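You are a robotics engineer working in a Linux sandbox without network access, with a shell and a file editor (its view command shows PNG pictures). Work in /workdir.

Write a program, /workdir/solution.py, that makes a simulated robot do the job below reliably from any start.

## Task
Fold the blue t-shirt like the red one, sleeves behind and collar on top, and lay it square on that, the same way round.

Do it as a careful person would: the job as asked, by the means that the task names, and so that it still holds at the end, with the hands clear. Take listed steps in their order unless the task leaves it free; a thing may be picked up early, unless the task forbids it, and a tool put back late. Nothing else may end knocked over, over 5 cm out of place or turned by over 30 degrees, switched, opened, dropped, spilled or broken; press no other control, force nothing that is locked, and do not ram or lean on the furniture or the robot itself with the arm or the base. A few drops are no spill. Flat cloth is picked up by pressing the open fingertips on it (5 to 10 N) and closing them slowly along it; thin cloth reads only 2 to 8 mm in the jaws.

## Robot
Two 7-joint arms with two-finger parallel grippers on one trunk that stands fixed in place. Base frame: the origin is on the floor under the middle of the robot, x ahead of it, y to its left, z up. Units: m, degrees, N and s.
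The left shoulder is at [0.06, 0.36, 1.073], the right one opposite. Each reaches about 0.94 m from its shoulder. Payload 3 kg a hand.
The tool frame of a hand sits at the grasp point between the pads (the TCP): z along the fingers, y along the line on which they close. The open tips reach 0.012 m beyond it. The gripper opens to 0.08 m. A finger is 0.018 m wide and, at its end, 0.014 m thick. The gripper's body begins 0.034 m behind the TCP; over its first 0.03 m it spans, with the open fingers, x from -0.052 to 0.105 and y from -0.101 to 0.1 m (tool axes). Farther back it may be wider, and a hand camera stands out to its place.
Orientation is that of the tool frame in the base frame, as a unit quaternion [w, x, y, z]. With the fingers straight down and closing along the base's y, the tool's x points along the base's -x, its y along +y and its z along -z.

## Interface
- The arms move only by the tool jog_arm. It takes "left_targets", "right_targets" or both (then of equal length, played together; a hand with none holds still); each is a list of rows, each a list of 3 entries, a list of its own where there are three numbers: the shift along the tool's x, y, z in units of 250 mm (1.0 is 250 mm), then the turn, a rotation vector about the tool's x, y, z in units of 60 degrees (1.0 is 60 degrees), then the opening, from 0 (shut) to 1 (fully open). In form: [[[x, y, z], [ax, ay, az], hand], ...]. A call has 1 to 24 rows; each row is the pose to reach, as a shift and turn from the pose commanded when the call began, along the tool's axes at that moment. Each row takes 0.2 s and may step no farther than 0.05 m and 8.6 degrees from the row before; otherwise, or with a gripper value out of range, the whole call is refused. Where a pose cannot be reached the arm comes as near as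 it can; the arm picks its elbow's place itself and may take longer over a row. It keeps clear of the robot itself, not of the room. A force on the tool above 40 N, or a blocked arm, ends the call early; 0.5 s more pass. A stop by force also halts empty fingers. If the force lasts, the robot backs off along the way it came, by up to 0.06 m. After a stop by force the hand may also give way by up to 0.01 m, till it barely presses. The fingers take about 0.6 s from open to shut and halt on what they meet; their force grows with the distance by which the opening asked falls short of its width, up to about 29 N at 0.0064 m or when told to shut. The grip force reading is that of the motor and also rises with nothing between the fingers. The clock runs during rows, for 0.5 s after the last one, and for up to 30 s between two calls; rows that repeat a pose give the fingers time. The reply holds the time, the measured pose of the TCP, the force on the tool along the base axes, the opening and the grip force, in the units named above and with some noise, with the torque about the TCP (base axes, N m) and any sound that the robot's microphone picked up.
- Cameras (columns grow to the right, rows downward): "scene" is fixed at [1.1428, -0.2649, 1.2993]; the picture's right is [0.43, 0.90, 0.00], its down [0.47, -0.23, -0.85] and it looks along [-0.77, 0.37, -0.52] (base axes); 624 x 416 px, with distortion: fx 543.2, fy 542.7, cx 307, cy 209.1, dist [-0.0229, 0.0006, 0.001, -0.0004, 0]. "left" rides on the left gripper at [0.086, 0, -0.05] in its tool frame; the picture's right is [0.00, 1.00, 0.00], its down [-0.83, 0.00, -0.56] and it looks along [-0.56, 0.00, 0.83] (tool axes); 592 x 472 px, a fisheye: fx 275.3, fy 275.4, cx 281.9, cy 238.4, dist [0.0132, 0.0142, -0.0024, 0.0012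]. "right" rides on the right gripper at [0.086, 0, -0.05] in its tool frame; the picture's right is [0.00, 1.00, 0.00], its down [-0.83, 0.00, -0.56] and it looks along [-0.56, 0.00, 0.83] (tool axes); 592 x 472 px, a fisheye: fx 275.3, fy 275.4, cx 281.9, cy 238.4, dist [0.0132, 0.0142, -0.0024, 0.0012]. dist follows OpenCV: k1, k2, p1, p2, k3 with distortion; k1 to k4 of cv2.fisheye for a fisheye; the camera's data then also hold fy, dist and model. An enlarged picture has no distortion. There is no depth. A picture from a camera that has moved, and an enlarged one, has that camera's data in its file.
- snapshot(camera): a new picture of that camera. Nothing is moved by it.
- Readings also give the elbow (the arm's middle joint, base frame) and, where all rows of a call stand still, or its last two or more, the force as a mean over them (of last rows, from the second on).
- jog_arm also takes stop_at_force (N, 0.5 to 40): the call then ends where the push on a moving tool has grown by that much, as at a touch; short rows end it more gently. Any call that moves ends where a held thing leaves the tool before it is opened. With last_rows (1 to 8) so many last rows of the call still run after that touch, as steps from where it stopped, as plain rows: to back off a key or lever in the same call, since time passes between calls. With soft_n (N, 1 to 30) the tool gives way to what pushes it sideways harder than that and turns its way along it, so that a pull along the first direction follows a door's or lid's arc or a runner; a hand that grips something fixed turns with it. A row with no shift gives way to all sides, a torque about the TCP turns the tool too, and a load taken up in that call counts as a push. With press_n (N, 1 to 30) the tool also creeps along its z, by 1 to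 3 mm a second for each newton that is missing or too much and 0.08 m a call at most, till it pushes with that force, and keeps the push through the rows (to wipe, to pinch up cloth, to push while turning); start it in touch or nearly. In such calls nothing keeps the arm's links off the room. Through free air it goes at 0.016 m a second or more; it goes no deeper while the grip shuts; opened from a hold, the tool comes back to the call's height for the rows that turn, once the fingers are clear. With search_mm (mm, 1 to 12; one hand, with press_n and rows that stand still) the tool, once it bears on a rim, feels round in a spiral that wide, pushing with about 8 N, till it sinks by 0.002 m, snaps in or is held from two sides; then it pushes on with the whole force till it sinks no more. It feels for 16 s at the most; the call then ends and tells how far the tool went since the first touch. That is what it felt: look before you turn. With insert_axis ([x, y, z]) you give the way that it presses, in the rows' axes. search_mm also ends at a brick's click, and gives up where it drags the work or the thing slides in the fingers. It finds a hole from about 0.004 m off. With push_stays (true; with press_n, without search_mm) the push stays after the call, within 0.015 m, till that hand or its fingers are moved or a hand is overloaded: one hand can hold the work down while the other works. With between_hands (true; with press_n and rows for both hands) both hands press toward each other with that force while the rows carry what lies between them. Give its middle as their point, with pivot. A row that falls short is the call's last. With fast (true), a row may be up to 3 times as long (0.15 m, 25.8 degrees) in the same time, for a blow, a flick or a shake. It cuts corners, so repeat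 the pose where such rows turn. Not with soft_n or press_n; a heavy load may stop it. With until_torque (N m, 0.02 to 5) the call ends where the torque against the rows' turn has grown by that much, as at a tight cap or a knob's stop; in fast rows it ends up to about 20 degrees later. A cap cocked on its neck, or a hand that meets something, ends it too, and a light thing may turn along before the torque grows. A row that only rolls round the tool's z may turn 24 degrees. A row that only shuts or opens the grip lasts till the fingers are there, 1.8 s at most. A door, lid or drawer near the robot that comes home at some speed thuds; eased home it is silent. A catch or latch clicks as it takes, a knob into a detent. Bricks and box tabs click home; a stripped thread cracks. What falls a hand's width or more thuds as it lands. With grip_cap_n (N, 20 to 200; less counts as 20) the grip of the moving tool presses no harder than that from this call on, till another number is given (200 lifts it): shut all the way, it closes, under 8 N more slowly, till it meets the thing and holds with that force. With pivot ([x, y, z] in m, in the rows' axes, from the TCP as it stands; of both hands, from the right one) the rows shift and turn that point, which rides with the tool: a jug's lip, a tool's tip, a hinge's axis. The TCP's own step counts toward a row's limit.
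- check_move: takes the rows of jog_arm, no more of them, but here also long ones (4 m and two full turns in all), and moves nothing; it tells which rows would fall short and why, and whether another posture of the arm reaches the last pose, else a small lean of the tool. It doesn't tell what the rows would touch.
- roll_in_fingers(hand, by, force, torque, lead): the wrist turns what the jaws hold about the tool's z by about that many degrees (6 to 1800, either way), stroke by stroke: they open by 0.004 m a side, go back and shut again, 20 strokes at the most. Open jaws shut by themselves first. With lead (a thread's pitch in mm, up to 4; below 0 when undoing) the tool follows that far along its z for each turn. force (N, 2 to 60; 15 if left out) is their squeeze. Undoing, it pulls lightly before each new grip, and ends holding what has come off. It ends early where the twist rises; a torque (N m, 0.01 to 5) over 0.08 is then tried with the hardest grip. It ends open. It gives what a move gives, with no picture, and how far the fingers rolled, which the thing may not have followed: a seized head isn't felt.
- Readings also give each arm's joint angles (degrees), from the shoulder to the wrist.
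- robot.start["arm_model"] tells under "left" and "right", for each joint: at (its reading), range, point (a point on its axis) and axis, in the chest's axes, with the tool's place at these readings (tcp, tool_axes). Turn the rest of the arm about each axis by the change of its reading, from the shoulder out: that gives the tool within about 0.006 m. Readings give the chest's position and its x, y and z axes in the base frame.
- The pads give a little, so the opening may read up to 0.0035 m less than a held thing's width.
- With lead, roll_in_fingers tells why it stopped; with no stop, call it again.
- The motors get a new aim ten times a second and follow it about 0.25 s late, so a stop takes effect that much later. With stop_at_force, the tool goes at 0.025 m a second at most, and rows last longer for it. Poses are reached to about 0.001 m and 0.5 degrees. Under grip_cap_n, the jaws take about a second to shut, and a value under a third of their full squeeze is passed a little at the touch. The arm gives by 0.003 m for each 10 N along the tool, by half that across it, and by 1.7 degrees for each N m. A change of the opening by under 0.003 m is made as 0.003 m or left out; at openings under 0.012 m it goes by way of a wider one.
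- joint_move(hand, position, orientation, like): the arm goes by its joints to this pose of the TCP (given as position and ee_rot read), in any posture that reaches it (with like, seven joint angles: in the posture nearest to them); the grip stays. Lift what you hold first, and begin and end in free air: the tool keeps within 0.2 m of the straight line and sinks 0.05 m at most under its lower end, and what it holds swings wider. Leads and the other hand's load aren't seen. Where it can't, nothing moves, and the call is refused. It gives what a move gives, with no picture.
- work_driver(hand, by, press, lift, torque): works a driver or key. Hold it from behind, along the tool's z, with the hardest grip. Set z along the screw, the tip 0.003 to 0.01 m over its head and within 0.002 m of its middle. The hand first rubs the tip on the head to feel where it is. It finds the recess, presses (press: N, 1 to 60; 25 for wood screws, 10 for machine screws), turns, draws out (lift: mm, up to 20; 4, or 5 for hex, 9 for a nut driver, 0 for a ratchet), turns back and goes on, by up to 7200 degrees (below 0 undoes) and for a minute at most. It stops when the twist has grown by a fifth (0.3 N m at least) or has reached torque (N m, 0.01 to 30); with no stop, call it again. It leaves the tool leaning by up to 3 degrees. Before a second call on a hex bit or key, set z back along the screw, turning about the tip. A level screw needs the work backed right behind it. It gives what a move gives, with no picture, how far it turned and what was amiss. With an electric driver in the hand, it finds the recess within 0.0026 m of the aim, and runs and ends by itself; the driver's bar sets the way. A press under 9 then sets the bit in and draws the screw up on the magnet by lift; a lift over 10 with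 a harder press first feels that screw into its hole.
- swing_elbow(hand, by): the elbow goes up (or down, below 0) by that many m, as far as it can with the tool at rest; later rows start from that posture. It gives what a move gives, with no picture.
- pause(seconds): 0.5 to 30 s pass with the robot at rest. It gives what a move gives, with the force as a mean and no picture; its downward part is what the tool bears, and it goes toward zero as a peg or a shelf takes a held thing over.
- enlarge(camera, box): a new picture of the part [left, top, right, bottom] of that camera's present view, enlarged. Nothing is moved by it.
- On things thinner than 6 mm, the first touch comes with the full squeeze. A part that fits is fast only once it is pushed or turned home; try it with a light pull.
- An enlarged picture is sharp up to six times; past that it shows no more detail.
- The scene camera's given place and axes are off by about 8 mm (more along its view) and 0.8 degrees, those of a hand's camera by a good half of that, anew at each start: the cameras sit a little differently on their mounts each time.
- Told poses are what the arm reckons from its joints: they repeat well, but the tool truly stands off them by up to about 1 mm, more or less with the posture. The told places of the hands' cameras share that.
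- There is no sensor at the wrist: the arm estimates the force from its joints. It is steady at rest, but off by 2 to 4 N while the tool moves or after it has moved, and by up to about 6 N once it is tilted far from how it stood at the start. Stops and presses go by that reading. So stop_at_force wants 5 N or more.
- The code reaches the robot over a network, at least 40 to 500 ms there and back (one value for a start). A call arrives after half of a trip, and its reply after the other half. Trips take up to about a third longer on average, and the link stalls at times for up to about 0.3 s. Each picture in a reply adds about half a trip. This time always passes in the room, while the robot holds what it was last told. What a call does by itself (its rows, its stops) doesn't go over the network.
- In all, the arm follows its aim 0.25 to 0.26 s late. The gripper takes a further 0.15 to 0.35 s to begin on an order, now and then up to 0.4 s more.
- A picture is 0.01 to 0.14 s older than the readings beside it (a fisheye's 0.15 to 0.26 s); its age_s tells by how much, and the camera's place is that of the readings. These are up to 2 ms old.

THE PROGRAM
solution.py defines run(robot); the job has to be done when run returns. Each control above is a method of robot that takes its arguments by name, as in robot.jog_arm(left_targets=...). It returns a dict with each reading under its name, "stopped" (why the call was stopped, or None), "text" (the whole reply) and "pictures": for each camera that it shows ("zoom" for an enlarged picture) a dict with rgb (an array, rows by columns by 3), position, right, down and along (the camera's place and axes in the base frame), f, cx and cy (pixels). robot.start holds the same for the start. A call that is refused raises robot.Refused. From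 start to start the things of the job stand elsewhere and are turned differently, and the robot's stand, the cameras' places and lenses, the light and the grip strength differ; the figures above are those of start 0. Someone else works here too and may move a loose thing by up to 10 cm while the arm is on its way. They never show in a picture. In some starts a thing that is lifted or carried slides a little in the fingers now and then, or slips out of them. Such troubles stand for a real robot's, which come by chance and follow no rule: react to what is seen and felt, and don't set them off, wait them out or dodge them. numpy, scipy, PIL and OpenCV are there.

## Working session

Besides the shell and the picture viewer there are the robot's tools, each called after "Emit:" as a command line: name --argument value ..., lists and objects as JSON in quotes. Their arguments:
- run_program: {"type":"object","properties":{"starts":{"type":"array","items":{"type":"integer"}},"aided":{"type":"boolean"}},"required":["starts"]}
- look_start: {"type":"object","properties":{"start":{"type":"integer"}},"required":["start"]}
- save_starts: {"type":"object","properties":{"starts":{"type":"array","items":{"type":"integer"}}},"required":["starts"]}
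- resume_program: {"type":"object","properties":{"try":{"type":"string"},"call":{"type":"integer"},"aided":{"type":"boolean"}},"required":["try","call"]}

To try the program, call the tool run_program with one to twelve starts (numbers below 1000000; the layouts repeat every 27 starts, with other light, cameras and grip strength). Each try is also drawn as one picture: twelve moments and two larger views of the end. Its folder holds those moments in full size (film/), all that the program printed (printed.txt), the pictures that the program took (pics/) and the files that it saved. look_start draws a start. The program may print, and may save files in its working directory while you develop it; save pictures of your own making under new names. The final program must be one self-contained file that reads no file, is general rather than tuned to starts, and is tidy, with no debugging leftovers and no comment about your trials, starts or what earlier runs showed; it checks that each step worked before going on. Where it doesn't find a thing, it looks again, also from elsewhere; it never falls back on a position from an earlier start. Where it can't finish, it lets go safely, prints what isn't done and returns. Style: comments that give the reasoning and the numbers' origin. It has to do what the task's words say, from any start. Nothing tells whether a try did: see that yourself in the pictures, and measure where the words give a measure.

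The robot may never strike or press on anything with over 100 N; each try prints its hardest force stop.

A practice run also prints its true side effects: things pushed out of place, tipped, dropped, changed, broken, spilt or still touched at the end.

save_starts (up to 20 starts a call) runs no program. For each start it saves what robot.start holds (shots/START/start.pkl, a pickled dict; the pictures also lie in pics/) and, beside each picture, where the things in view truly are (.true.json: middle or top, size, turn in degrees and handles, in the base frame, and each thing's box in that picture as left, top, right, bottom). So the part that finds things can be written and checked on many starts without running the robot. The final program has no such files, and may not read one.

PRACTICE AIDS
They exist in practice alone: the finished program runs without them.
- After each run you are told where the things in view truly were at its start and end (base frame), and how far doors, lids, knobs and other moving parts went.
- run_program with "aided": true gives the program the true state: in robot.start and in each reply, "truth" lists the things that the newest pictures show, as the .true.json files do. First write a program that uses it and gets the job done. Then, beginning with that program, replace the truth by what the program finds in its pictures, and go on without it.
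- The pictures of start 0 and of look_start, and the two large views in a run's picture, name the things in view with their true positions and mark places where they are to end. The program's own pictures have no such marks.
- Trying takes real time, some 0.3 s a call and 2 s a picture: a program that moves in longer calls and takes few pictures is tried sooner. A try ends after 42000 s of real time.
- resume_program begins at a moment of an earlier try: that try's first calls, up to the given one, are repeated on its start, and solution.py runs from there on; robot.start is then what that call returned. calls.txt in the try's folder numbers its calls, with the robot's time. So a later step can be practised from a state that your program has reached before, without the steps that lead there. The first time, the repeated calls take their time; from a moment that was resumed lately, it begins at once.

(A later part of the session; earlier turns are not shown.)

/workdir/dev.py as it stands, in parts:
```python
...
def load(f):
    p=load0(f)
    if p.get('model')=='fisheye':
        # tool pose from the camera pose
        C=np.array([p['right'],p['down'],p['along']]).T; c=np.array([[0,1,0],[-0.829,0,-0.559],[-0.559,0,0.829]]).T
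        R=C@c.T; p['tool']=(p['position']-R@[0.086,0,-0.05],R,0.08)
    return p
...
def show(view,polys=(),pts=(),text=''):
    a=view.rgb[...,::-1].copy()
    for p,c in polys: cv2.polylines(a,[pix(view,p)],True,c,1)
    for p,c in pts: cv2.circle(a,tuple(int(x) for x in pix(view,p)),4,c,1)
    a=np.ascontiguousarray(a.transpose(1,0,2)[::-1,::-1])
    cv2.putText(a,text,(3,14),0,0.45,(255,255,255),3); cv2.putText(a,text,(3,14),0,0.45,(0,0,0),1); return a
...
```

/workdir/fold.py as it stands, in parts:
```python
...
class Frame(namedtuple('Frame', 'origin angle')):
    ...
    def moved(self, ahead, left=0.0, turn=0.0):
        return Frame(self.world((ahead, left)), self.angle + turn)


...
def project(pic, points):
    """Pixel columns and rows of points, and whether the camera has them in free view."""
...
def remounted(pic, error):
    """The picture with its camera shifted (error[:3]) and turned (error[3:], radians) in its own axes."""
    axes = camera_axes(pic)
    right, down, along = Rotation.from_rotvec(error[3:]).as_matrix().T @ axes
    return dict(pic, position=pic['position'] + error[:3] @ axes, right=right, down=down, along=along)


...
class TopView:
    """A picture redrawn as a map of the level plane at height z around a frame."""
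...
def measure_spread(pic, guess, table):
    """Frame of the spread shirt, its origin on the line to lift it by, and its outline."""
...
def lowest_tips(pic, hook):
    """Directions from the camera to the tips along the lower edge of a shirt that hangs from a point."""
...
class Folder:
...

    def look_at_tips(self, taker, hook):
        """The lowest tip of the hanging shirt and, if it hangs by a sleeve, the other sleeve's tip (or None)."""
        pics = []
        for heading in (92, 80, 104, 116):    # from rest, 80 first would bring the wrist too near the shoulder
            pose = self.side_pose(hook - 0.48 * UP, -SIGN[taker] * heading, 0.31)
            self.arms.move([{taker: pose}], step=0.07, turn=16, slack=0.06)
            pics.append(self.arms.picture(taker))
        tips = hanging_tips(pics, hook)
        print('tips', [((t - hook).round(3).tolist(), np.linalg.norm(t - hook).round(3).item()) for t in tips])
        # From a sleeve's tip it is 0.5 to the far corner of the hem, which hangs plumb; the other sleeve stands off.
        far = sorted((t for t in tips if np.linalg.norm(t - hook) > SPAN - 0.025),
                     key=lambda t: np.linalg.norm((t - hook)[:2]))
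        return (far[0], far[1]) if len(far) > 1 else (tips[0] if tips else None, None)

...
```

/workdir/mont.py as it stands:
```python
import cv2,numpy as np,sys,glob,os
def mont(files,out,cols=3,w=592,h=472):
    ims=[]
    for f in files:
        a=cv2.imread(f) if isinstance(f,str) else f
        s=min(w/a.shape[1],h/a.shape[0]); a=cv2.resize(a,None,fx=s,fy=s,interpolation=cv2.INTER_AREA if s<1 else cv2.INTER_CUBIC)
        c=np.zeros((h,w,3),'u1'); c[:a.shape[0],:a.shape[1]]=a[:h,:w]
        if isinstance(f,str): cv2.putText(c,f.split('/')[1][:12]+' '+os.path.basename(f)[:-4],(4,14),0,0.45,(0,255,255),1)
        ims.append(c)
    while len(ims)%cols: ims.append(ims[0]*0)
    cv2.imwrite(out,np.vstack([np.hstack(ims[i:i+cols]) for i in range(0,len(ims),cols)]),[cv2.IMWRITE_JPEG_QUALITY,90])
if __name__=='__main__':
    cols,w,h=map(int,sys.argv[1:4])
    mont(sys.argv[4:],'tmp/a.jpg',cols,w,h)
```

```bash
cd /workdir && python3 an.py 023 114 115 116 117
```

```text
== runs/023_start114
   look 053_right find_shirt
   t=73.5 grab L take w0.0034 near S2 0.018
   074_right hold L H1:0.352 H2:0.502 S1:0.468 S2:0.013 N:0.240 | 0.499=H2~0.003(r0.03) 0.477=S1~0.017(r0.07)
   t=91.0 grab R take_hanging_tip w0.0023 near S1 0.031
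   look 092_right halve
Mishap in the step "stack": the right hand has lost the shirt.
   look 151_right find_shirt
   look 154_right find_shirt
   t=221.8 grab L take w0.005 near S1 0.072
   173_right hold L H1:0.366 H2:0.195 S1:0.127 S2:0.405 N:0.251 | 0.405=S2~0.007(r0.05)
   t=241.4 grab R take_hanging_tip w0.0027 near S2 0.027
   192_left hold R H1:0.322 H2:0.480 S1:0.454 S2:0.018 N:0.220 | 0.478=H2~0.004(r0.04)
   t=267.8 grab L take_hanging_tip w0.0025 near H2 0.023
   209_right hold L H1:0.290 H2:0.024 S1:0.314 S2:0.485 N:0.413 | 0.483=S2~0.003(r0.06) 0.444=N~0.045(r0.11)
   219_right hold L H1:0.291 H2:0.025 S1:0.316 S2:0.486 N:0.415 | 0.483=S2~0.004(r0.06) 0.444=N~0.041(r0.11)
   228_right hold L H1:0.291 H2:0.024 S1:0.316 S2:0.487 N:0.415 | 0.481=S2~0.008(r0.06) 0.444=N~0.037(r0.10)
   238_right hold L H1:0.292 H2:0.024 S1:0.318 S2:0.488 N:0.416 | 0.482=S2~0.008(r0.07)
   t=318.7 grab R take_hanging_tip w0.0023 near S2 0.031
   255_left hold R H1:0.330 H2:0.491 S1:0.456 S2:0.028 N:0.220 | 0.484=H2~0.011(r0.04)
   265_left hold R H1:0.329 H2:0.489 S1:0.455 S2:0.026 N:0.219 | 0.482=H2~0.019(r0.04)
   274_left hold R H1:0.331 H2:0.490 S1:0.456 S2:0.026 N:0.220 | 0.487=H2~0.004(r0.03) 0.461=S1~0.013(r0.04) 0.446=H2~0.103(r0.12)
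   t=364.1 grab L take_hanging_tip w0.0025 near S1 0.046
Mishap in the step "spread": a move fell short by 0.054 (out of reach).
   look 301_right find_shirt
   t=418.4 grab L take w0.0063 near S2 0.089
   319_right hold L H1:0.256 H2:0.402 S1:0.352 S2:0.071 N:0.155 | 0.402=H2~0.003(r0.07) 0.353=S1~0.025(r0.05)
   t=433.4 grab R take_hanging_tip w0.0025 near H2 0.023
   336_left hold R H1:0.247 H2:0.028 S1:0.355 S2:0.489 N:0.436 | 0.476=S2~0.036(r0.04)
   t=459.2 grab L take_hanging_tip w0.0042 near N 0.040
   354_right hold L H1:0.316 H2:0.480 S1:0.426 S2:0.035 N:0.204 | 0.476=H2~0.006(r0.07) 0.431=S1~0.016(r0.03)
   t=487.0 grab R take_hanging_tip w0.0023 near H2 0.029
   371_left hold R H1:0.267 H2:0.018 S1:0.334 S2:0.493 N:0.422 | 0.394=S1~0.080(r0.08)
   t=515.8 grab L take_hanging_tip w0.0034 near S1 0.062
Mishap in the step "spread": a move fell short by 0.075 (out of reach).
Not done: the blue shirt does not lie neatly folded on the red one.
== runs/023_start115
   look 050_left find_shirt
   t=72.8 grab L take w0.0038 near S2 0.016
   070_right hold L H1:0.347 H2:0.498 S1:0.470 S2:0.014 N:0.243 | 0.493=H2~0.025(r0.01) 0.477=S1~0.008(r0.07)
   t=91.5 grab R take_hanging_tip w0.0024 near S1 0.032
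   look 088_left halve
Mishap in the step "check": the parcel is not neat.
   look 180_left find_shirt
   t=269.9 grab L take w0.007 near S2 0.030
   201_right hold L H1:0.160 H2:0.193 S1:0.241 S2:0.181 N:0.097 | 0.240=S1~0.029(r0.04) 0.224=S2~0.053(r0.02)
   t=288.9 grab R take_hanging_tip w0.0024 near S1 0.043
   219_left hold R H1:0.490 H2:0.330 S1:0.023 S2:0.460 N:0.233 | 0.494=H1~0.013(r0.06)
   228_left hold R H1:0.490 H2:0.330 S1:0.023 S2:0.461 N:0.234 | 0.491=H1~0.008(r0.04) 0.471=S2~0.022(r0.07)
   t=324.5 grab L take_hanging_tip w0.0046 near S2 0.026
   look 244_left halve
Mishap in the step "halve": an edge of the shirt is missing.
   look 252_left find_shirt
   look 264_left find_shirt
   t=382.1 grab R take w0.0032 near S1 0.012
   282_left hold R H1:0.502 H2:0.343 S1:0.012 S2:0.474 N:0.235 | 0.497=H1~0.019(r0.04)
   292_left hold R H1:0.502 H2:0.343 S1:0.013 S2:0.474 N:0.235 | 0.495=H1~0.026(r0.04) 0.479=S2~0.007(r0.09)
   t=408.0 grab L take_hanging_tip w0.0046 near S2 0.030
   look 307_left halve
Mishap in the step "halve": an edge of the shirt is missing.
Not done: the blue shirt does not lie neatly folded on the red one.
== runs/023_start116
   look 053_right find_shirt
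   t=94.5 grab L take w0.0041 near S2 0.018
Mishap in the step "spread": INJECTED while hanging.
   look 083_left find_shirt
   t=139.9 grab L take w0.0033 near S2 0.015
   104_right hold L H1:0.322 H2:0.467 S1:0.434 S2:0.011 N:0.210 | 0.466=H2~0.004(r0.03) 0.441=S1~0.011(r0.07)
   t=160.1 grab R take_hanging_tip w0.0024 near H2 0.025
   122_left hold R H1:0.293 H2:0.026 S1:0.297 S2:0.490 N:0.401 | 0.486=S2~0.005(r0.07) 0.439=N~0.055(r0.09)
   132_left hold R H1:0.294 H2:0.024 S1:0.298 S2:0.491 N:0.403 | 0.394=S2~0.100(r0.07) 0.366=H1~0.078(r0.04)
   t=204.1 grab L take_hanging_tip w0.0029 near H1 0.108
   151_right hold L H1:0.239 H2:0.394 S1:0.374 S2:0.085 N:0.194 | 0.377=S1~0.012(r0.04)
   t=236.6 grab R take_hanging_tip w0.003 near S1 0.017
   169_left hold R H1:0.487 H2:0.322 S1:0.029 S2:0.469 N:0.235 | 0.453=S2~0.037(r0.07)
   t=266.6 grab L take_hanging_tip w0.005 near S2 0.046
   look 184_right halve
Mishap in the step "halve": the spread shirt does not lie flat.
   look 193_right find_shirt
   look 196_right find_shirt
   t=324.4 grab L take w0.0035 near H1 0.004
   215_right hold L H1:0.013 H2:0.258 S1:0.497 S2:0.342 N:0.423 | 0.491=S1~0.007(r0.07)
   224_right hold L H1:0.012 H2:0.258 S1:0.498 S2:0.343 N:0.424 | 0.496=S1~0.006(r0.08)
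   234_right hold L H1:0.012 H2:0.260 S1:0.500 S2:0.344 N:0.425 | 0.493=S1~0.013(r0.06)
   244_right hold L H1:0.011 H2:0.263 S1:0.499 S2:0.345 N:0.425 | 0.495=S1~0.004(r0.06) 0.449=N~0.050(r0.02)
   t=382.1 grab R take_hanging_tip w0.0024 near S1 0.028
   261_left hold R H1:0.498 H2:0.336 S1:0.026 S2:0.463 N:0.220 | 0.494=H1~0.005(r0.02) 0.468=S2~0.012(r0.06)
   t=418.0 grab L take_hanging_tip w0.0022 near S2 0.082
   look 277_right halve
The blue shirt lies folded on the red one.
== runs/023_start117
   look 054_right find_shirt
   t=84.5 grab L take w0.0036 near S2 0.016
   075_right hold L H1:0.351 H2:0.500 S1:0.468 S2:0.013 N:0.240 | 0.495=H2~0.011(r0.03) 0.476=S1~0.013(r0.06)
   t=106.7 grab R take_hanging_tip w0.0026 near S1 0.028
Mishap in the step "g": INJECTED wrong side.
   look 096_right find_shirt
   t=152.0 grab R take w0.0056 near S2 0.011
   116_left hold R H1:0.343 H2:0.506 S1:0.479 S2:0.012 N:0.243 | 0.501=H2~0.010(r0.08)
   126_left hold R H1:0.343 H2:0.505 S1:0.479 S2:0.011 N:0.243 | 0.501=H2~0.005(r0.07)
   136_left hold R H1:0.344 H2:0.506 S1:0.479 S2:0.012 N:0.244 | 0.504=H2~0.007(r0.07)
   146_left hold R H1:0.344 H2:0.505 S1:0.480 S2:0.012 N:0.245 | 0.503=H2~0.005(r0.07) 0.488=S1~0.014(r0.11)
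   t=207.4 grab L take_hanging_tip w0.0026 near H2 0.050
   look 163_right halve
Mishap in the step "stack": the front of the doubled shirt does not show.
   look 196_right find_shirt
   t=304.9 grab R take w0.0048 near S1 0.037
   214_left hold R H1:0.501 H2:0.355 S1:0.039 S2:0.439 N:0.198 | 0.503=H1~0.032(r0.07)
   224_left hold R H1:0.504 H2:0.357 S1:0.040 S2:0.442 N:0.201 | 0.445=S2~0.015(r0.05)
   t=337.9 grab L take_hanging_tip w0.007 near S2 0.030
   241_right hold L H1:0.077 H2:0.226 S1:0.426 S2:0.025 N:0.226 | 0.434=S1~0.019(r0.07)
   t=370.6 grab R take_hanging_tip w0.002 near S1 0.017
   259_left hold R H1:0.537 H2:0.359 S1:0.035 S2:0.510 N:0.289 | 0.513=S2~0.023(r0.01)
   269_left hold R H1:0.538 H2:0.361 S1:0.035 S2:0.511 N:0.290 | 0.529=H1~0.014(r0.08) 0.514=S2~0.019(r0.00) 0.493=S2~0.027(r0.03)
   t=412.4 grab L take_hanging_tip w0.0044 near S2 0.038
   look 284_right halve
Mishap in the step "halve": an edge of the shirt is missing.
Not done: the blue shirt does not lie neatly folded on the red one.
```

```bash
cd /workdir && R=runs/023_start; python3 mont.py 4 480 383 ${R}110/pics/263_right.png ${R}113/pics/342_right.png ${R}115/pics/244_left.png ${R}115/pics/307_left.png ${R}116/pics/184_right.png ${R}117/pics/284_right.png ${R}111/pics/217_right.png ${R}117/pics/163_right.png ${R}111/pics/345_right.png ${R}116/pics/277_right.png ${R}110/pics/216_right.png ${R}112/pics/333_right.png
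```

```text
(no output)
```

View /workdir/tmp/a.jpg

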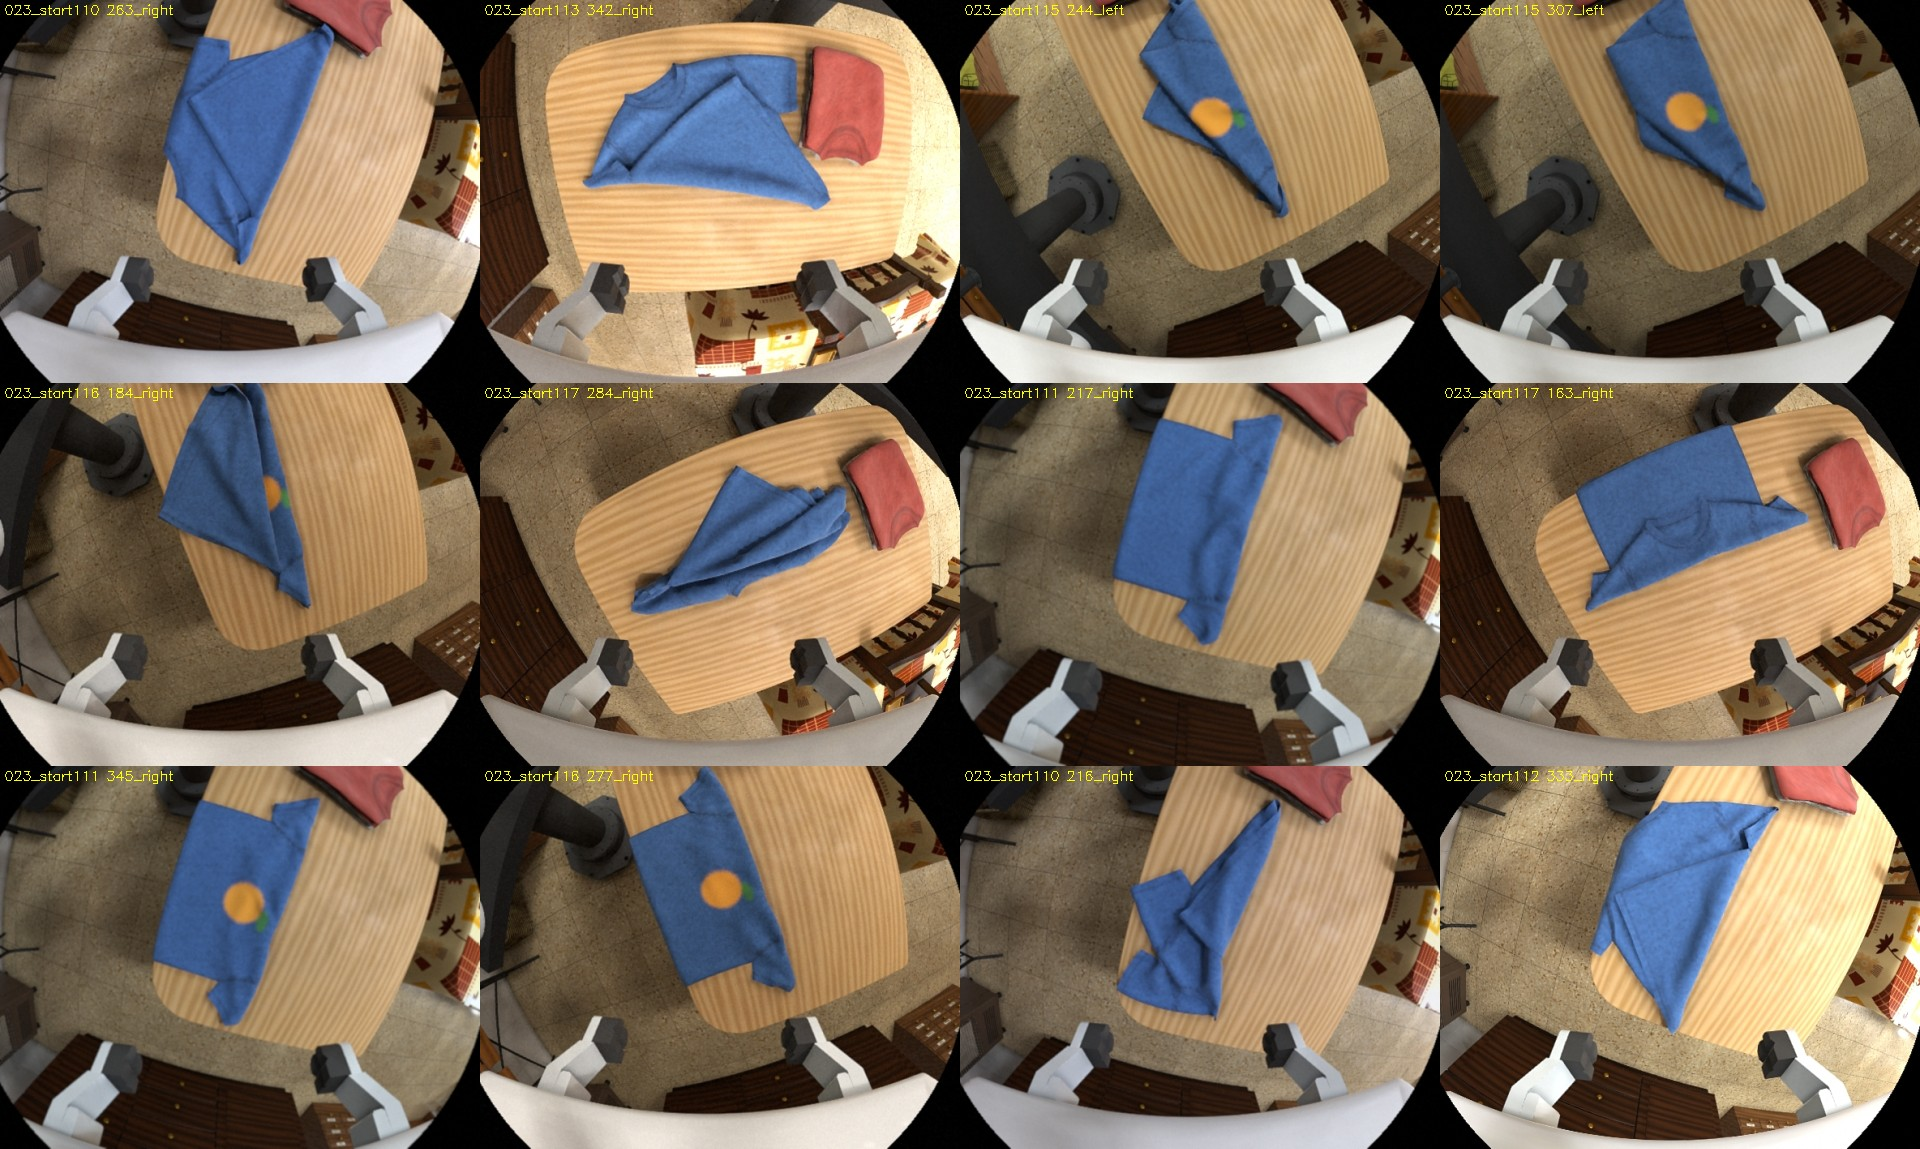

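```bash
cd /workdir && ls runs/023_start114 | head -20; head -c 600 runs/023_start114/calls.txt; echo; cat kin.py; grep -v pics/ runs/023_start114/log.txt | grep "^[0-9]" | awk '$1>=160 && $1<=262' | sed 's/spread>//; s/take_hanging_tip/tht/; s/look_at_tips/lat/; s/>move//; s/, /,/g; s/ F[-0-9.]* / /g; s/ \[[0-9]*\]//' | cut -c1-170 | grep -v "lat n"
```

```text
calls.txt
film
film.png
fold_used.py
log.txt
pics
printed.txt
snaps.pkl
solution.py
state.pkl
1 0.5 s snapshot
2 0.6 s snapshot
3 0.8 s snapshot
4 1.3 s snapshot
5 1.4 s snapshot
6 1.6 s snapshot
7 3.3 s jog_arm
8 4.4 s pause
9 4.5 s snapshot
10 4.6 s snapshot
11 6.6 s jog_arm
12 7.7 s pause
13 7.8 s snapshot
14 7.9 s snapshot
15 10.1 s jog_arm
16 11.2 s pause
17 11.2 s snapshot
18 11.4 s snapshot
19 13.6 s jog_arm
20 14.6 s pause
21 14.7 s snapshot
22 14.8 s snapshot
23 17.0 s jog_arm
24 18.1 s pause
25 18.2 s snapshot
26 18.3 s snapshot
27 21.6 s jog_arm
28 21.8 s snapshot
29 21.9 s snapshot
30 24.6 s jog_arm
31 27.2 s jog_arm
32 30.2 s jog_arm
33 31.6 s jog_arm
34 34.4 s jog_arm
35 
import numpy as np
from base import orient, Rot
def rodr(a,t):
    K=np.array([[0,-a[2],a[1]],[a[2],0,-a[0]],[-a[1],a[0],0]]); return np.eye(3)+np.sin(t)*K+(1-np.cos(t))*K@K
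class Arm:
    def __init__(s,m,chest=(0,0,1.073)):
        s.at=np.radians(m['at']); s.lim=np.radians(m['range']); s.pt=np.array(m['point'])+chest
        s.ax=np.array(m['axis']); s.ax/=np.linalg.norm(s.ax,axis=1)[:,None]; s.tcp=np.array(m['tcp'])+chest; s.R=np.array(m['tool_axes']).T
    def fk(s,q):
        R=np.eye(3); t=np.zeros(3); P=[];A=[]
        for i in range(7):
            P.append(R@s.pt[i]+t); A.append(R@s.ax[i])
            Ri=rodr(s.ax[i],q[i]-s.at[i]); t=t+R@(s.pt[i]-Ri@s.pt[i]); R=R@Ri
        p=R@s.tcp+t; P=np.array(P);A=np.array(A)
        return p,R@s.R,np.vstack([np.cross(A,p-P).T,A.T*0.3]),P
    def ik(s,q,p,R,n=30):
        q=q.copy(); mid=s.lim.mean(1); half=(s.lim[:,1]-s.lim[:,0])/2
        for _ in range(n):
            pp,RR,J,_=s.fk(q); e=np.r_[p-pp,0.3*Rot.from_matrix(R@RR.T).as_rotvec()]
            Ji=J.T@np.linalg.inv(J@J.T+1e-3*np.eye(6))
            g=-0.1*((q-mid)/half)**3
            q=np.clip(q+Ji@e+(np.eye(7)-np.linalg.pinv(J)@J)@g,s.lim[:,0],s.lim[:,1])
        pp,RR,J,P=s.fk(q)
        return q,np.linalg.norm(p-pp),np.degrees(Rot.from_matrix(R@RR.T).magnitude()),P
    def go(s,q,p,R):
        p0,R0,_,_=s.fk(q); rv=Rot.from_matrix(R0.T@R).as_rotvec()
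        for k in np.linspace(0.1,1,10): q,e,a,P=s.ik(q,p0+(np.array(p)-p0)*k,R0@Rot.from_rotvec(rv*k).as_matrix(),6)
        return s.ik(q,np.array(p),R)
if __name__=='__main__':
    import pickle
    d=pickle.load(open('shots/0/start.pkl','rb'))
    A={h:Arm(d['arm_model'][h]) for h in ('left','right')}
    for h,p,o in [('left',[0.4,0.4,1.15],(-55,70)),('right',[.45,-.1,1.45],(90,0)),('right',[.45,-.1,1.45],(0,0)),('right',[.45,-.1,1.45],(170,0)),('right',[.45,-.1,1.45],(-90,0)),('left',[.45,-.1,.97],(-50,90)),('left',[.45,-.1,.97],(-90,90)),('left',[.45,-.1,.97],(-20,90)),('left',[.45,-.1,.97],(-50,75)),('left',[.45,-.1,1.17],(-50,90)),('left',[.45,.15,.97],(-90,90)),('left',[.35,.1,.97],(-70,80)),('left',[.55,0,.97],(-60,80)),('left',[.45,.1,1.45],(-170,0)),('left',[.45,.1,1.45],(100,0))]:
        q,e,a,P=A[h].go(A[h].at,p,orient(*o)); print(h,p,o,np.degrees(q).round(),round(e,3),round(a,1),'elbow',P[3].round(2),'wrist',P[4].round(2))
    import json
    print(np.degrees(A['right'].go(A['right'].at,[0.6592, -0.0204, 1.0008],orient(30,0))[0]).round(), 'real [19.1, 29.0, 12.8, 89.0, -6.9, 63.0, 3.5]')
163 t=264.4 tht n5 l[0.471,0.031,0.964] w0.0798 e[0.28,0.6,1.08] r[0.49,-0.099,1.42] w0.0025 e[0.15,-0.29,1.38] 
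164 t=266.0 tht n5 l[0.447,-0.099,0.963] w0.0798 e[0.35,0.5,1.04] r[0.49,-0.099,1.42] w0.0025 e[0.15,-0.29,1.38] 
165 t=267.8 tht>stay n1 l[0.447,-0.098,0.963] w0.0025 e[0.35,0.51,1.04] r[0.49,-0.099,1.42] w0.0025 e[0.15,-0.29,1.38] 
166 t=272.0 swing_level n18 l[0.482,0.201,1.331] w0.0025 e[0.09,0.42,1.39] r[0.481,-0.204,1.331] w0.0025 e[0.08,-0.42,1.39] 
167 t=273.6 stay n1 l[0.482,0.201,1.331] w0.0025 e[0.09,0.42,1.39] r[0.481,-0.204,1.33] w0.0796 e[0.08,-0.42,1.39] 
168 t=276.3 move n7F l[0.482,0.202,1.331] w0.0025 e[0.09,0.42,1.39] r[0.363,-0.572,1.092] w0.0796 e[-0.11,-0.48,1.33] 
169 t=278.4 pause n0 l[0.482,0.202,1.331] w0.0025 e[0.09,0.42,1.39] r[0.363,-0.572,1.092] w0.0796 e[-0.11,-0.48,1.33] 
170 t=281.2 hang n10 l[0.49,0.099,1.421] w0.0025 e[0.15,0.29,1.38] r[0.363,-0.572,1.092] w0.0796 e[-0.11,-0.48,1.33] 
179 t=291.7 tht>turn_holder n11 l[0.49,0.1,1.42] w0.0025 e[0.15,0.29,1.38] r[0.626,-0.179,0.94] w0.0796 e[0.3,-0.58,1.08] 
188 t=300.4 tht>turn_holder n18 l[0.491,0.1,1.42] w0.0025 e[0.15,0.3,1.38] r[0.626,-0.181,0.942] w0.0796 e[0.31,-0.57,1.09] 
197 t=308.5 tht>turn_holder n12 l[0.49,0.1,1.42] w0.0025 e[0.15,0.3,1.38] r[0.628,-0.18,0.941] w0.0796 e[0.31,-0.57,1.09] 
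206 t=314.8 tht n6 l[0.49,0.1,1.42] w0.0025 e[0.15,0.3,1.38] r[0.495,0.044,0.962] w0.0796 e[0.33,-0.54,1.07] 
207 t=316.4 tht n5 l[0.49,0.1,1.421] w0.0025 e[0.15,0.3,1.38] r[0.473,0.173,0.963] w0.0796 e[0.38,-0.43,1.05] 
208 t=318.7 tht>stay n1 l[0.49,0.1,1.42] w0.0025 e[0.15,0.3,1.38] r[0.472,0.174,0.963] w0.0023 e[0.38,-0.43,1.05] 
209 t=323.1 swing_level n19 l[0.48,0.206,1.33] w0.0025 e[0.07,0.4,1.4] r[0.482,-0.205,1.332] w0.0023 e[0.09,-0.43,1.39] 
210 t=324.7 stay n1 l[0.48,0.206,1.33] w0.08 e[0.07,0.4,1.4] r[0.482,-0.205,1.332] w0.0023 e[0.09,-0.43,1.39] 
211 t=326.8 move n7F l[0.362,0.572,1.09] w0.08 e[-0.1,0.44,1.35] r[0.482,-0.205,1.332] w0.0023 e[0.09,-0.43,1.39] 
212 t=328.9 pause n0 l[0.363,0.572,1.09] w0.08 e[-0.1,0.44,1.35] r[0.482,-0.205,1.332] w0.0023 e[0.09,-0.43,1.39] 
213 t=331.5 hang n10 l[0.363,0.572,1.09] w0.08 e[-0.1,0.44,1.35] r[0.49,-0.099,1.42] w0.0023 e[0.15,-0.29,1.38] 
222 t=339.8 tht>turn_holder n11 l[0.626,0.18,0.939] w0.08 e[0.3,0.58,1.08] r[0.49,-0.1,1.42] w0.0023 e[0.15,-0.29,1.38] 
231 t=349.5 tht>turn_holder n18 l[0.627,0.18,0.941] w0.08 e[0.31,0.57,1.09] r[0.49,-0.1,1.42] w0.0023 e[0.15,-0.3,1.38] 
240 t=358.1 tht>turn_holder n17 l[0.626,0.181,0.94] w0.08 e[0.31,0.57,1.09] r[0.49,-0.1,1.42] w0.0023 e[0.15,-0.29,1.38] 
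241 t=360.3 tht n4 l[0.537,0.048,0.979] w0.08 e[0.29,0.59,1.11] r[0.49,-0.1,1.42] w0.0023 e[0.15,-0.29,1.38] 
242 t=361.9 tht n5 l[0.513,-0.081,0.98] w0.08 e[0.35,0.51,1.08] r[0.49,-0.1,1.42] w0.0023 e[0.15,-0.29,1.38] 
243 t=364.1 tht>stay n1 l[0.514,-0.08,0.98] w0.0025 e[0.35,0.51,1.08] r[0.49,-0.099,1.42] w0.0023 e[0.15,-0.29,1.38] 
244 t=369.1 swing_level n22 l[0.42,-0.155,1.106] w0.0025 e[0.28,0.34,1.32] r[0.71,-0.454,1.164] w0.0023 e[0.24,-0.34,1.34]  !! left hand out of reach,approached as far as
245 t=370.1 swing_level>raise_elbows n0 l[0.42,-0.155,1.106] w0.0025 e[0.27,0.33,1.32] r[0.71,-0.454,1.164] w0.0023 e[0.24,-0.34,1.34] 
246 t=371.3 swing_level>raise_elbows n0 l[0.42,-0.155,1.106] w0.0025 e[0.27,0.33,1.32] r[0.71,-0.455,1.164] w0.0023 e[0.24,-0.36,1.35] 
247 t=373.1 swing_level>move n7 l[0.42,-0.154,1.106] w0.0025 e[0.28,0.34,1.31] r[0.713,-0.461,1.156] w0.0023 e[0.24,-0.36,1.34]  !! left hand out of reach,approached as f
248 t=373.9 swing_level>move>raise_elbows n0 l[0.42,-0.154,1.106] w0.0025 e[0.28,0.34,1.31] r[0.713,-0.461,1.156] w0.0023 e[0.24,-0.36,1.34] 
249 t=374.8 swing_level>move>raise_elbows n0 l[0.42,-0.154,1.106] w0.0025 e[0.28,0.34,1.31] r[0.713,-0.461,1.156] w0.0023 e[0.24,-0.36,1.34] 
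250 t=376.0 swing_level>move>move n7 l[0.421,-0.155,1.108] w0.0025 e[0.27,0.34,1.32] r[0.716,-0.466,1.15] w0.0023 e[0.25,-0.36,1.34]  !! left hand out of reach,approached
251 t=377.4 put_down>stay n1 l[0.421,-0.155,1.108] w0.0798 e[0.27,0.34,1.32] r[0.716,-0.466,1.15] w0.0023 e[0.25,-0.36,1.34] 
252 t=380.7 put_down>travel n10F l[0.362,0.572,1.09] w0.0798 e[-0.09,0.64,1.16] r[0.716,-0.466,1.149] w0.0023 e[0.25,-0.36,1.34] 
253 t=382.2 put_down>raise_elbows n0 l[0.362,0.572,1.09] w0.0798 e[-0.11,0.5,1.31] r[0.716,-0.466,1.149] w0.0023 e[0.25,-0.36,1.34] 
254 t=383.1 put_down>raise_elbows n0 l[0.362,0.572,1.09] w0.0798 e[-0.11,0.5,1.31] r[0.716,-0.466,1.149] w0.0023 e[0.25,-0.36,1.34] 
255 t=387.4 put_down n15 l[0.362,0.572,1.09] w0.0798 e[-0.11,0.5,1.31] r[0.746,-0.113,1.249] w0.0023 e[0.26,-0.27,1.32] 
256 t=391.4 put_down n17 l[0.362,0.572,1.09] w0.0798 e[-0.11,0.5,1.31] r[0.569,-0.175,0.789] w0.0023 e[0.25,-0.25,1.31] 
257 t=393.3 put_down>stay n1 l[0.362,0.573,1.09] w0.0798 e[-0.11,0.5,1.31] r[0.569,-0.175,0.789] w0.0403 e[0.25,-0.25,1.31] 
258 t=394.1 put_down>part_arms n1 l[0.362,0.572,1.089] w0.0798 e[-0.11,0.5,1.31] r[0.569,-0.175,0.789] w0.0403 e[0.25,-0.25,1.31] 
259 t=395.8 put_down>part_arms>raise_elbows n0 l[0.363,0.571,1.09] w0.0798 e[-0.05,0.35,1.38] r[0.569,-0.176,0.79] w0.0403 e[0.25,-0.25,1.31] 
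260 t=398.0 put_down>part_arms n8F l[0.363,0.572,1.09] w0.0798 e[-0.05,0.35,1.38] r[0.363,-0.571,1.09] w0.08 e[-0.09,-0.42,1.36] 
261 t=399.2 put_down>part_arms>raise_elbows n0 l[0.363,0.572,1.09] w0.0798 e[-0.05,0.35,1.38] r[0.363,-0.572,1.09] w0.08 e[-0.06,-0.37,1.38] 
262 t=401.2 take_cuff>find_shirt>look>travel n7F l[0.362,0.572,1.09] w0.0798 e[-0.05,0.35,1.38] r[0.703,-0.197,1.135] w0.08 e[0.25,-0.34,1.34] 
```

```bash
cd /workdir && python3 - <<'E'
from dev import *
import sys; sys.modules['fold']=F
ims=[]
for d in sorted(glob.glob('runs/023_*')):
    L=pickle.load(open(d+'/snaps.pkl','rb')); st=pickle.load(open(d+'/state.pkl','rb')); P=st['planner']
    X=[x for x in L if x[1].endswith('halve>look>picture')]; fr=st['places'][0].moved(-0.1)
    for x in X:
        p=load(d+'/'+x[0]); p.pop('tool'); v=F.TopView(p,fr,0.733,0.3,0.0015)
        try: F.measure_spread(p,fr,P.table); ok=''
        except F.Failed as e: continue
        ims.append(show(v,text=f"{d.split('start')[1]} {x[0][5:8]}"))
mont.mont(ims,'tmp/a.jpg',6,320,320)
E
```

```text
(no output)
```

View /workdir/tmp/a.jpg

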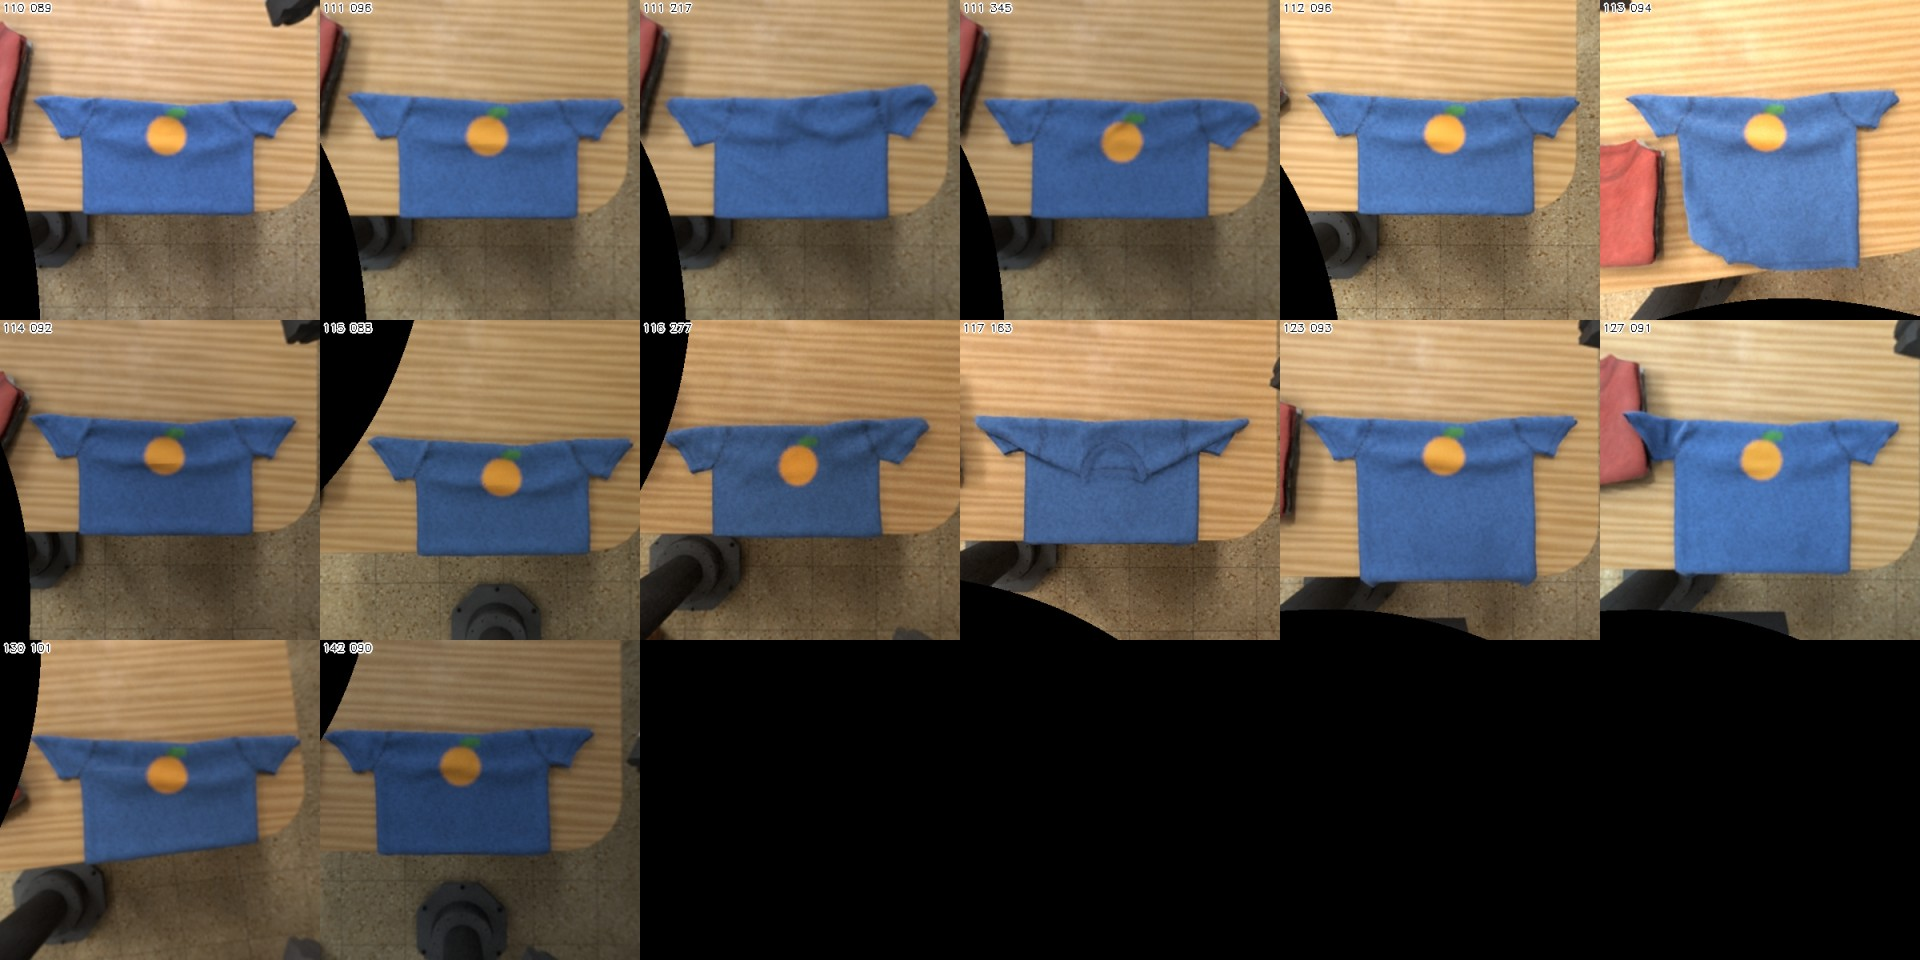

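```bash
cd /workdir && grep -h "^left \|^right " runs/022_*/log.txt runs/021_*/log.txt | awk '$2==92 || $2==116' | head -24; grep -v pics/ runs/023_start111/log.txt | grep "^[0-9]" | awk '$1>=296 && $1<=345' | sed 's/spread>//; s/take_hanging_tip/tht/; s/look_at_tips/lat/; s/>move//; s/, /,/g; s/ F[-0-9.]* / /g; s/ \[[0-9]*\]//; s/ w0[.0-9]*//g' | cut -c1-150 | grep -v "lat n\|press"
```

```text
right 92 [98.3, -61.5, -106.7, 141.2, 38.5, 46.6, -133.6]
right 116 [129.7, -71.2, -116.4, 96.5, 21.5, 78.5, -117.2]
right 92 [98.7, -61.3, -106.6, 141.1, 38.8, 46.9, -133.8]
right 116 [130.1, -71.1, -116.6, 96.2, 21.5, 78.7, -117.3]
left 92 [99.0, -60.9, -106.6, 140.9, 39.6, 47.4, -134.4]
left 116 [130.7, -70.1, -117.5, 96.0, 22.8, 79.3, -117.8]
left 92 [98.8, -60.8, -106.9, 141.5, 40.6, 46.9, -135.5]
left 116 [130.5, -69.8, -117.5, 96.6, 23.2, 78.7, -118.5]
296 t=517.0 release>stay n1 l[0.547,0.054,0.778] e[0.18,0.13,1.27] r[0.86,-0.259,0.778] e[0.37,-0.3,1.14] 
297 t=518.3 release n3 l[0.517,0.053,0.893] e[0.14,0.19,1.34] r[0.859,-0.288,0.894] e[0.35,-0.3,1.21] 
298 t=521.0 halve>look_at_pile>look>travel n9F l[0.563,0.162,1.016] e[0.18,0.25,1.36] r[0.364,-0.57,1.087] e[-0.1,-0.45,1.34] 
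299 t=522.2 halve>look_at_pile>look>pause n0 l[0.563,0.163,1.017] e[0.18,0.25,1.36] r[0.362,-0.571,1.088] e[-0.1,-0.45,1.34] 
301 t=524.9 halve>look>travel n7F l[0.363,0.572,1.091] e[-0.11,0.53,1.29] r[0.695,-0.204,1.078] e[0.28,-0.28,1.3] 
302 t=526.0 halve>look>pause n0 l[0.363,0.572,1.092] e[-0.11,0.53,1.29] r[0.694,-0.205,1.078] e[0.28,-0.28,1.3] 
304 t=529.3 halve>take>travel n10F l[0.489,-0.053,0.951] e[0.14,0.2,1.35] r[0.749,-0.322,0.95] e[0.29,-0.34,1.3] 
305 t=531.4 halve>take>travel n7 l[0.526,-0.087,0.827] e[0.18,0.12,1.26] r[0.714,-0.284,0.828] e[0.31,-0.32,1.27] 
306 t=532.8 halve>take>raise_elbows n0 l[0.526,-0.087,0.828] e[0.22,0.17,1.28] r[0.714,-0.284,0.828] e[0.31,-0.32,1.27] 
307 t=533.8 halve>take>raise_elbows n0 l[0.526,-0.087,0.828] e[0.22,0.17,1.28] r[0.714,-0.284,0.828] e[0.31,-0.32,1.27] 
310 t=535.6 halve>take n3 l[0.524,-0.087,0.755] e[0.25,0.15,1.24] r[0.715,-0.285,0.754] e[0.34,-0.31,1.23] 
314 t=550.7 halve>take>stay n2 l[0.525,-0.088,0.745] e[0.25,0.15,1.23] r[0.716,-0.285,0.745] e[0.35,-0.31,1.22] 
315 t=555.2 halve>carry_and_lay n19 l[0.697,0.099,1.016] e[0.21,0.24,1.34] r[0.837,-0.141,1.013] e[0.31,-0.3,1.27] 
316 t=556.8 halve>pause n0 l[0.697,0.099,1.016] e[0.21,0.24,1.34] r[0.837,-0.142,1.013] e[0.31,-0.3,1.27] 
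317 t=560.2 halve n13 l[0.49,-0.022,0.757] e[0.19,0.13,1.27] r[0.63,-0.263,0.756] e[0.32,-0.39,1.26] 
318 t=561.5 halve>release>stay n1 l[0.49,-0.022,0.757] e[0.19,0.13,1.27] r[0.63,-0.262,0.756] e[0.32,-0.39,1.26] 
319 t=563.0 halve>release n3 l[0.462,-0.015,0.872] e[0.15,0.2,1.35] r[0.62,-0.29,0.871] e[0.24,-0.39,1.34] 
320 t=565.2 stack>look_at_pile>look>travel n8F l[0.563,0.162,1.017] e[0.19,0.27,1.36] r[0.362,-0.57,1.091] e[0.01,-0.25,1.38] 
321 t=566.4 stack>look_at_pile>look>pause n0 l[0.563,0.162,1.017] e[0.19,0.27,1.36] r[0.362,-0.57,1.09] e[0.01,-0.26,1.38] 
323 t=569.7 stack>look>travel n7F l[0.361,0.571,1.09] e[-0.11,0.48,1.32] r[0.687,-0.128,1.082] e[0.31,-0.36,1.28] 
324 t=570.8 stack>look>pause n0 l[0.361,0.57,1.09] e[-0.11,0.48,1.32] r[0.687,-0.129,1.081] e[0.31,-0.36,1.28] 
326 t=575.2 stack>take>travel n9F l[0.712,0.056,0.95] e[0.37,0.37,1.18] r[0.482,-0.077,0.949] e[0.13,-0.32,1.39] 
327 t=577.4 stack>take>travel n7 l[0.668,0.029,0.832] e[0.38,0.38,1.15] r[0.525,-0.054,0.832] e[0.28,-0.35,1.31] 
328 t=578.4 stack>take>raise_elbows n0 l[0.668,0.029,0.832] e[0.38,0.38,1.16] r[0.526,-0.054,0.832] e[0.28,-0.35,1.31] 
329 t=579.8 stack>take>raise_elbows n0 l[0.668,0.029,0.832] e[0.38,0.38,1.16] r[0.525,-0.053,0.832] e[0.26,-0.3,1.33] 
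332 t=581.6 stack>take n3 l[0.667,0.028,0.759] e[0.38,0.38,1.1] r[0.525,-0.055,0.759] e[0.29,-0.28,1.29] 
335 t=591.8 stack>take>stay n2 l[0.666,0.027,0.749] e[0.39,0.38,1.09] r[0.528,-0.053,0.748] e[0.3,-0.27,1.28] 
336 t=594.9 stack>carry_and_lay n20 l[0.67,0.028,1.1] e[0.36,0.36,1.21] r[0.525,-0.054,1.12] e[0.09,-0.31,1.4]  !! left hand out of reach,approached a
337 t=595.9 stack>carry_and_lay>raise_elbows n0 l[0.669,0.028,1.1] e[0.36,0.36,1.21] r[0.525,-0.054,1.12] e[0.09,-0.31,1.4] 
338 t=596.9 stack>carry_and_lay>raise_elbows n0 l[0.67,0.028,1.1] e[0.35,0.36,1.21] r[0.525,-0.054,1.12] e[0.09,-0.31,1.4] 
339 t=598.0 stack>carry_and_lay>move n12 l[0.67,0.03,1.108] e[0.35,0.36,1.22] r[0.525,-0.054,1.133] e[0.09,-0.31,1.4]  !! left hand out of reach,appro
340 t=598.9 stack>carry_and_lay>move>raise_elbows n0 l[0.669,0.03,1.108] e[0.35,0.36,1.22] r[0.525,-0.054,1.133] e[0.09,-0.31,1.4] 
341 t=599.9 stack>carry_and_lay>move>raise_elbows n0 l[0.669,0.03,1.108] e[0.35,0.36,1.22] r[0.525,-0.054,1.133] e[0.09,-0.31,1.4] 
342 t=600.8 stack>carry_and_lay>move>move n12 l[0.67,0.031,1.113] e[0.35,0.36,1.22] r[0.525,-0.054,1.136] e[0.09,-0.31,1.4]  !! left hand out of reach
343 t=603.3 put_down>stay n1 l[0.67,0.031,1.113] e[0.35,0.36,1.22] r[0.524,-0.054,1.136] e[0.09,-0.31,1.4] 
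344 t=605.8 put_down>travel n9F l[0.362,0.572,1.089] e[-0.12,0.58,1.24] r[0.525,-0.054,1.136] e[0.09,-0.31,1.4] 
345 t=607.9 put_down>raise_elbows n0 l[0.362,0.572,1.09] e[-0.06,0.36,1.38] r[0.525,-0.054,1.136] e[0.09,-0.31,1.4] 
```

```bash
cd /workdir && cat > t20.py <<'E'
from dev import *
import sys; sys.modules['fold']=F
def groups(d):
    L=pickle.load(open(d+'/snaps.pkl','rb')); X=[x for x in L if 'look_at_tips' in x[1]]
    return [X[i:i+4] for i in range(0,len(X),4)]
def data(d,g):
    import re
    m=[l for l in open(d+'/log.txt') if l.startswith('mounts')][0]; M=np.array(eval(m[7:])); M[:,:3]/=1000; M[:,3:]=np.radians(M[:,3:])
    h='left' if 'left' in g[0][0] else 'right'
    pics=[F.remounted(load(d+'/'+x[0]),M[0 if h=='left' else 1]) for x in g]
    T=[[t for t in x[2]['truth'] if 'blue' in t['name']][0] for x in g]
    C=[np.array(t['own_corners']+[t['neck']]) for t in T]
    st=pickle.load(open(d+'/state.pkl','rb'))
    return pics,C,np.array([0.49,-0.1 if h=='left' else 0.1,st['level']+0.69])
def draw(pic,C,hook):
    a=pic['rgb'][...,::-1].copy()
    c,r,_=F.project(pic,C)
    for x,y in zip(c,r): cv2.circle(a,(int(x),int(y)),5,(0,255,0),1)
    try:
        for ray in F.lowest_tips(pic,hook):
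            c,r,_=F.project(pic,(pic['position']+0.3*ray)[None]); cv2.drawMarker(a,(int(c[0]),int(r[0])),(0,0,255),0,9,1)
    except F.Failed: pass
    return np.ascontiguousarray(a[::-1,::-1][120:400,170:450])
if __name__=='__main__':
    ims=[]
    for s in sys.argv[2:]:
        k,n=s.split(':'); d=f'runs/{sys.argv[1]}_start{k}'
        g=[g for g in groups(d) if g[-1][0][5:8]==n][0]; pics,C,hook=data(d,g)
        print(s,[(c[c[:,2].argmin()]-hook).round(3).tolist() for c in C])
        ims+=[draw(p,c,hook) for p,c in zip(pics,C)]
    mont.mont(ims,'tmp/a.jpg',8,240,240)
E
python3 t20.py 023 110:137 117:224 116:169 112:242 116:132 114:371 117:116 117:126 113:214 114:255
```

```text
110:137 [[-0.003, 0.047, -0.507], [-0.001, 0.046, -0.507], [-0.001, 0.046, -0.507], [0.0, 0.052, -0.507]]
117:224 [[0.032, 0.027, -0.503], [0.032, 0.026, -0.503], [0.031, 0.027, -0.503], [0.03, 0.029, -0.505]]
116:169 [[0.013, 0.078, -0.48], [0.013, 0.079, -0.48], [0.012, 0.075, -0.481], [0.013, 0.076, -0.481]]
112:242 [[0.005, 0.06, -0.506], [0.005, 0.059, -0.507], [0.005, 0.058, -0.507], [0.005, 0.059, -0.507]]
116:132 [[0.004, 0.063, -0.487], [0.003, 0.062, -0.487], [0.004, 0.062, -0.487], [0.005, 0.062, -0.487]]
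114:371 [[0.0, 0.071, -0.487], [0.0, 0.071, -0.487], [0.0, 0.072, -0.487], [0.001, 0.072, -0.488]]
117:116 [[0.06, -0.053, -0.506], [0.059, -0.053, -0.506], [0.06, -0.053, -0.506], [0.06, -0.051, -0.506]]
117:126 [[0.009, -0.078, -0.507], [0.01, -0.078, -0.507], [0.011, -0.077, -0.506], [0.009, -0.076, -0.507]]
113:214 [[0.016, -0.054, -0.493], [0.016, -0.054, -0.493], [0.015, -0.054, -0.493], [0.016, -0.053, -0.493]]
114:255 [[-0.016, -0.032, -0.488], [-0.016, -0.027, -0.488], [-0.013, -0.025, -0.489], [-0.014, -0.023, -0.49]]
```

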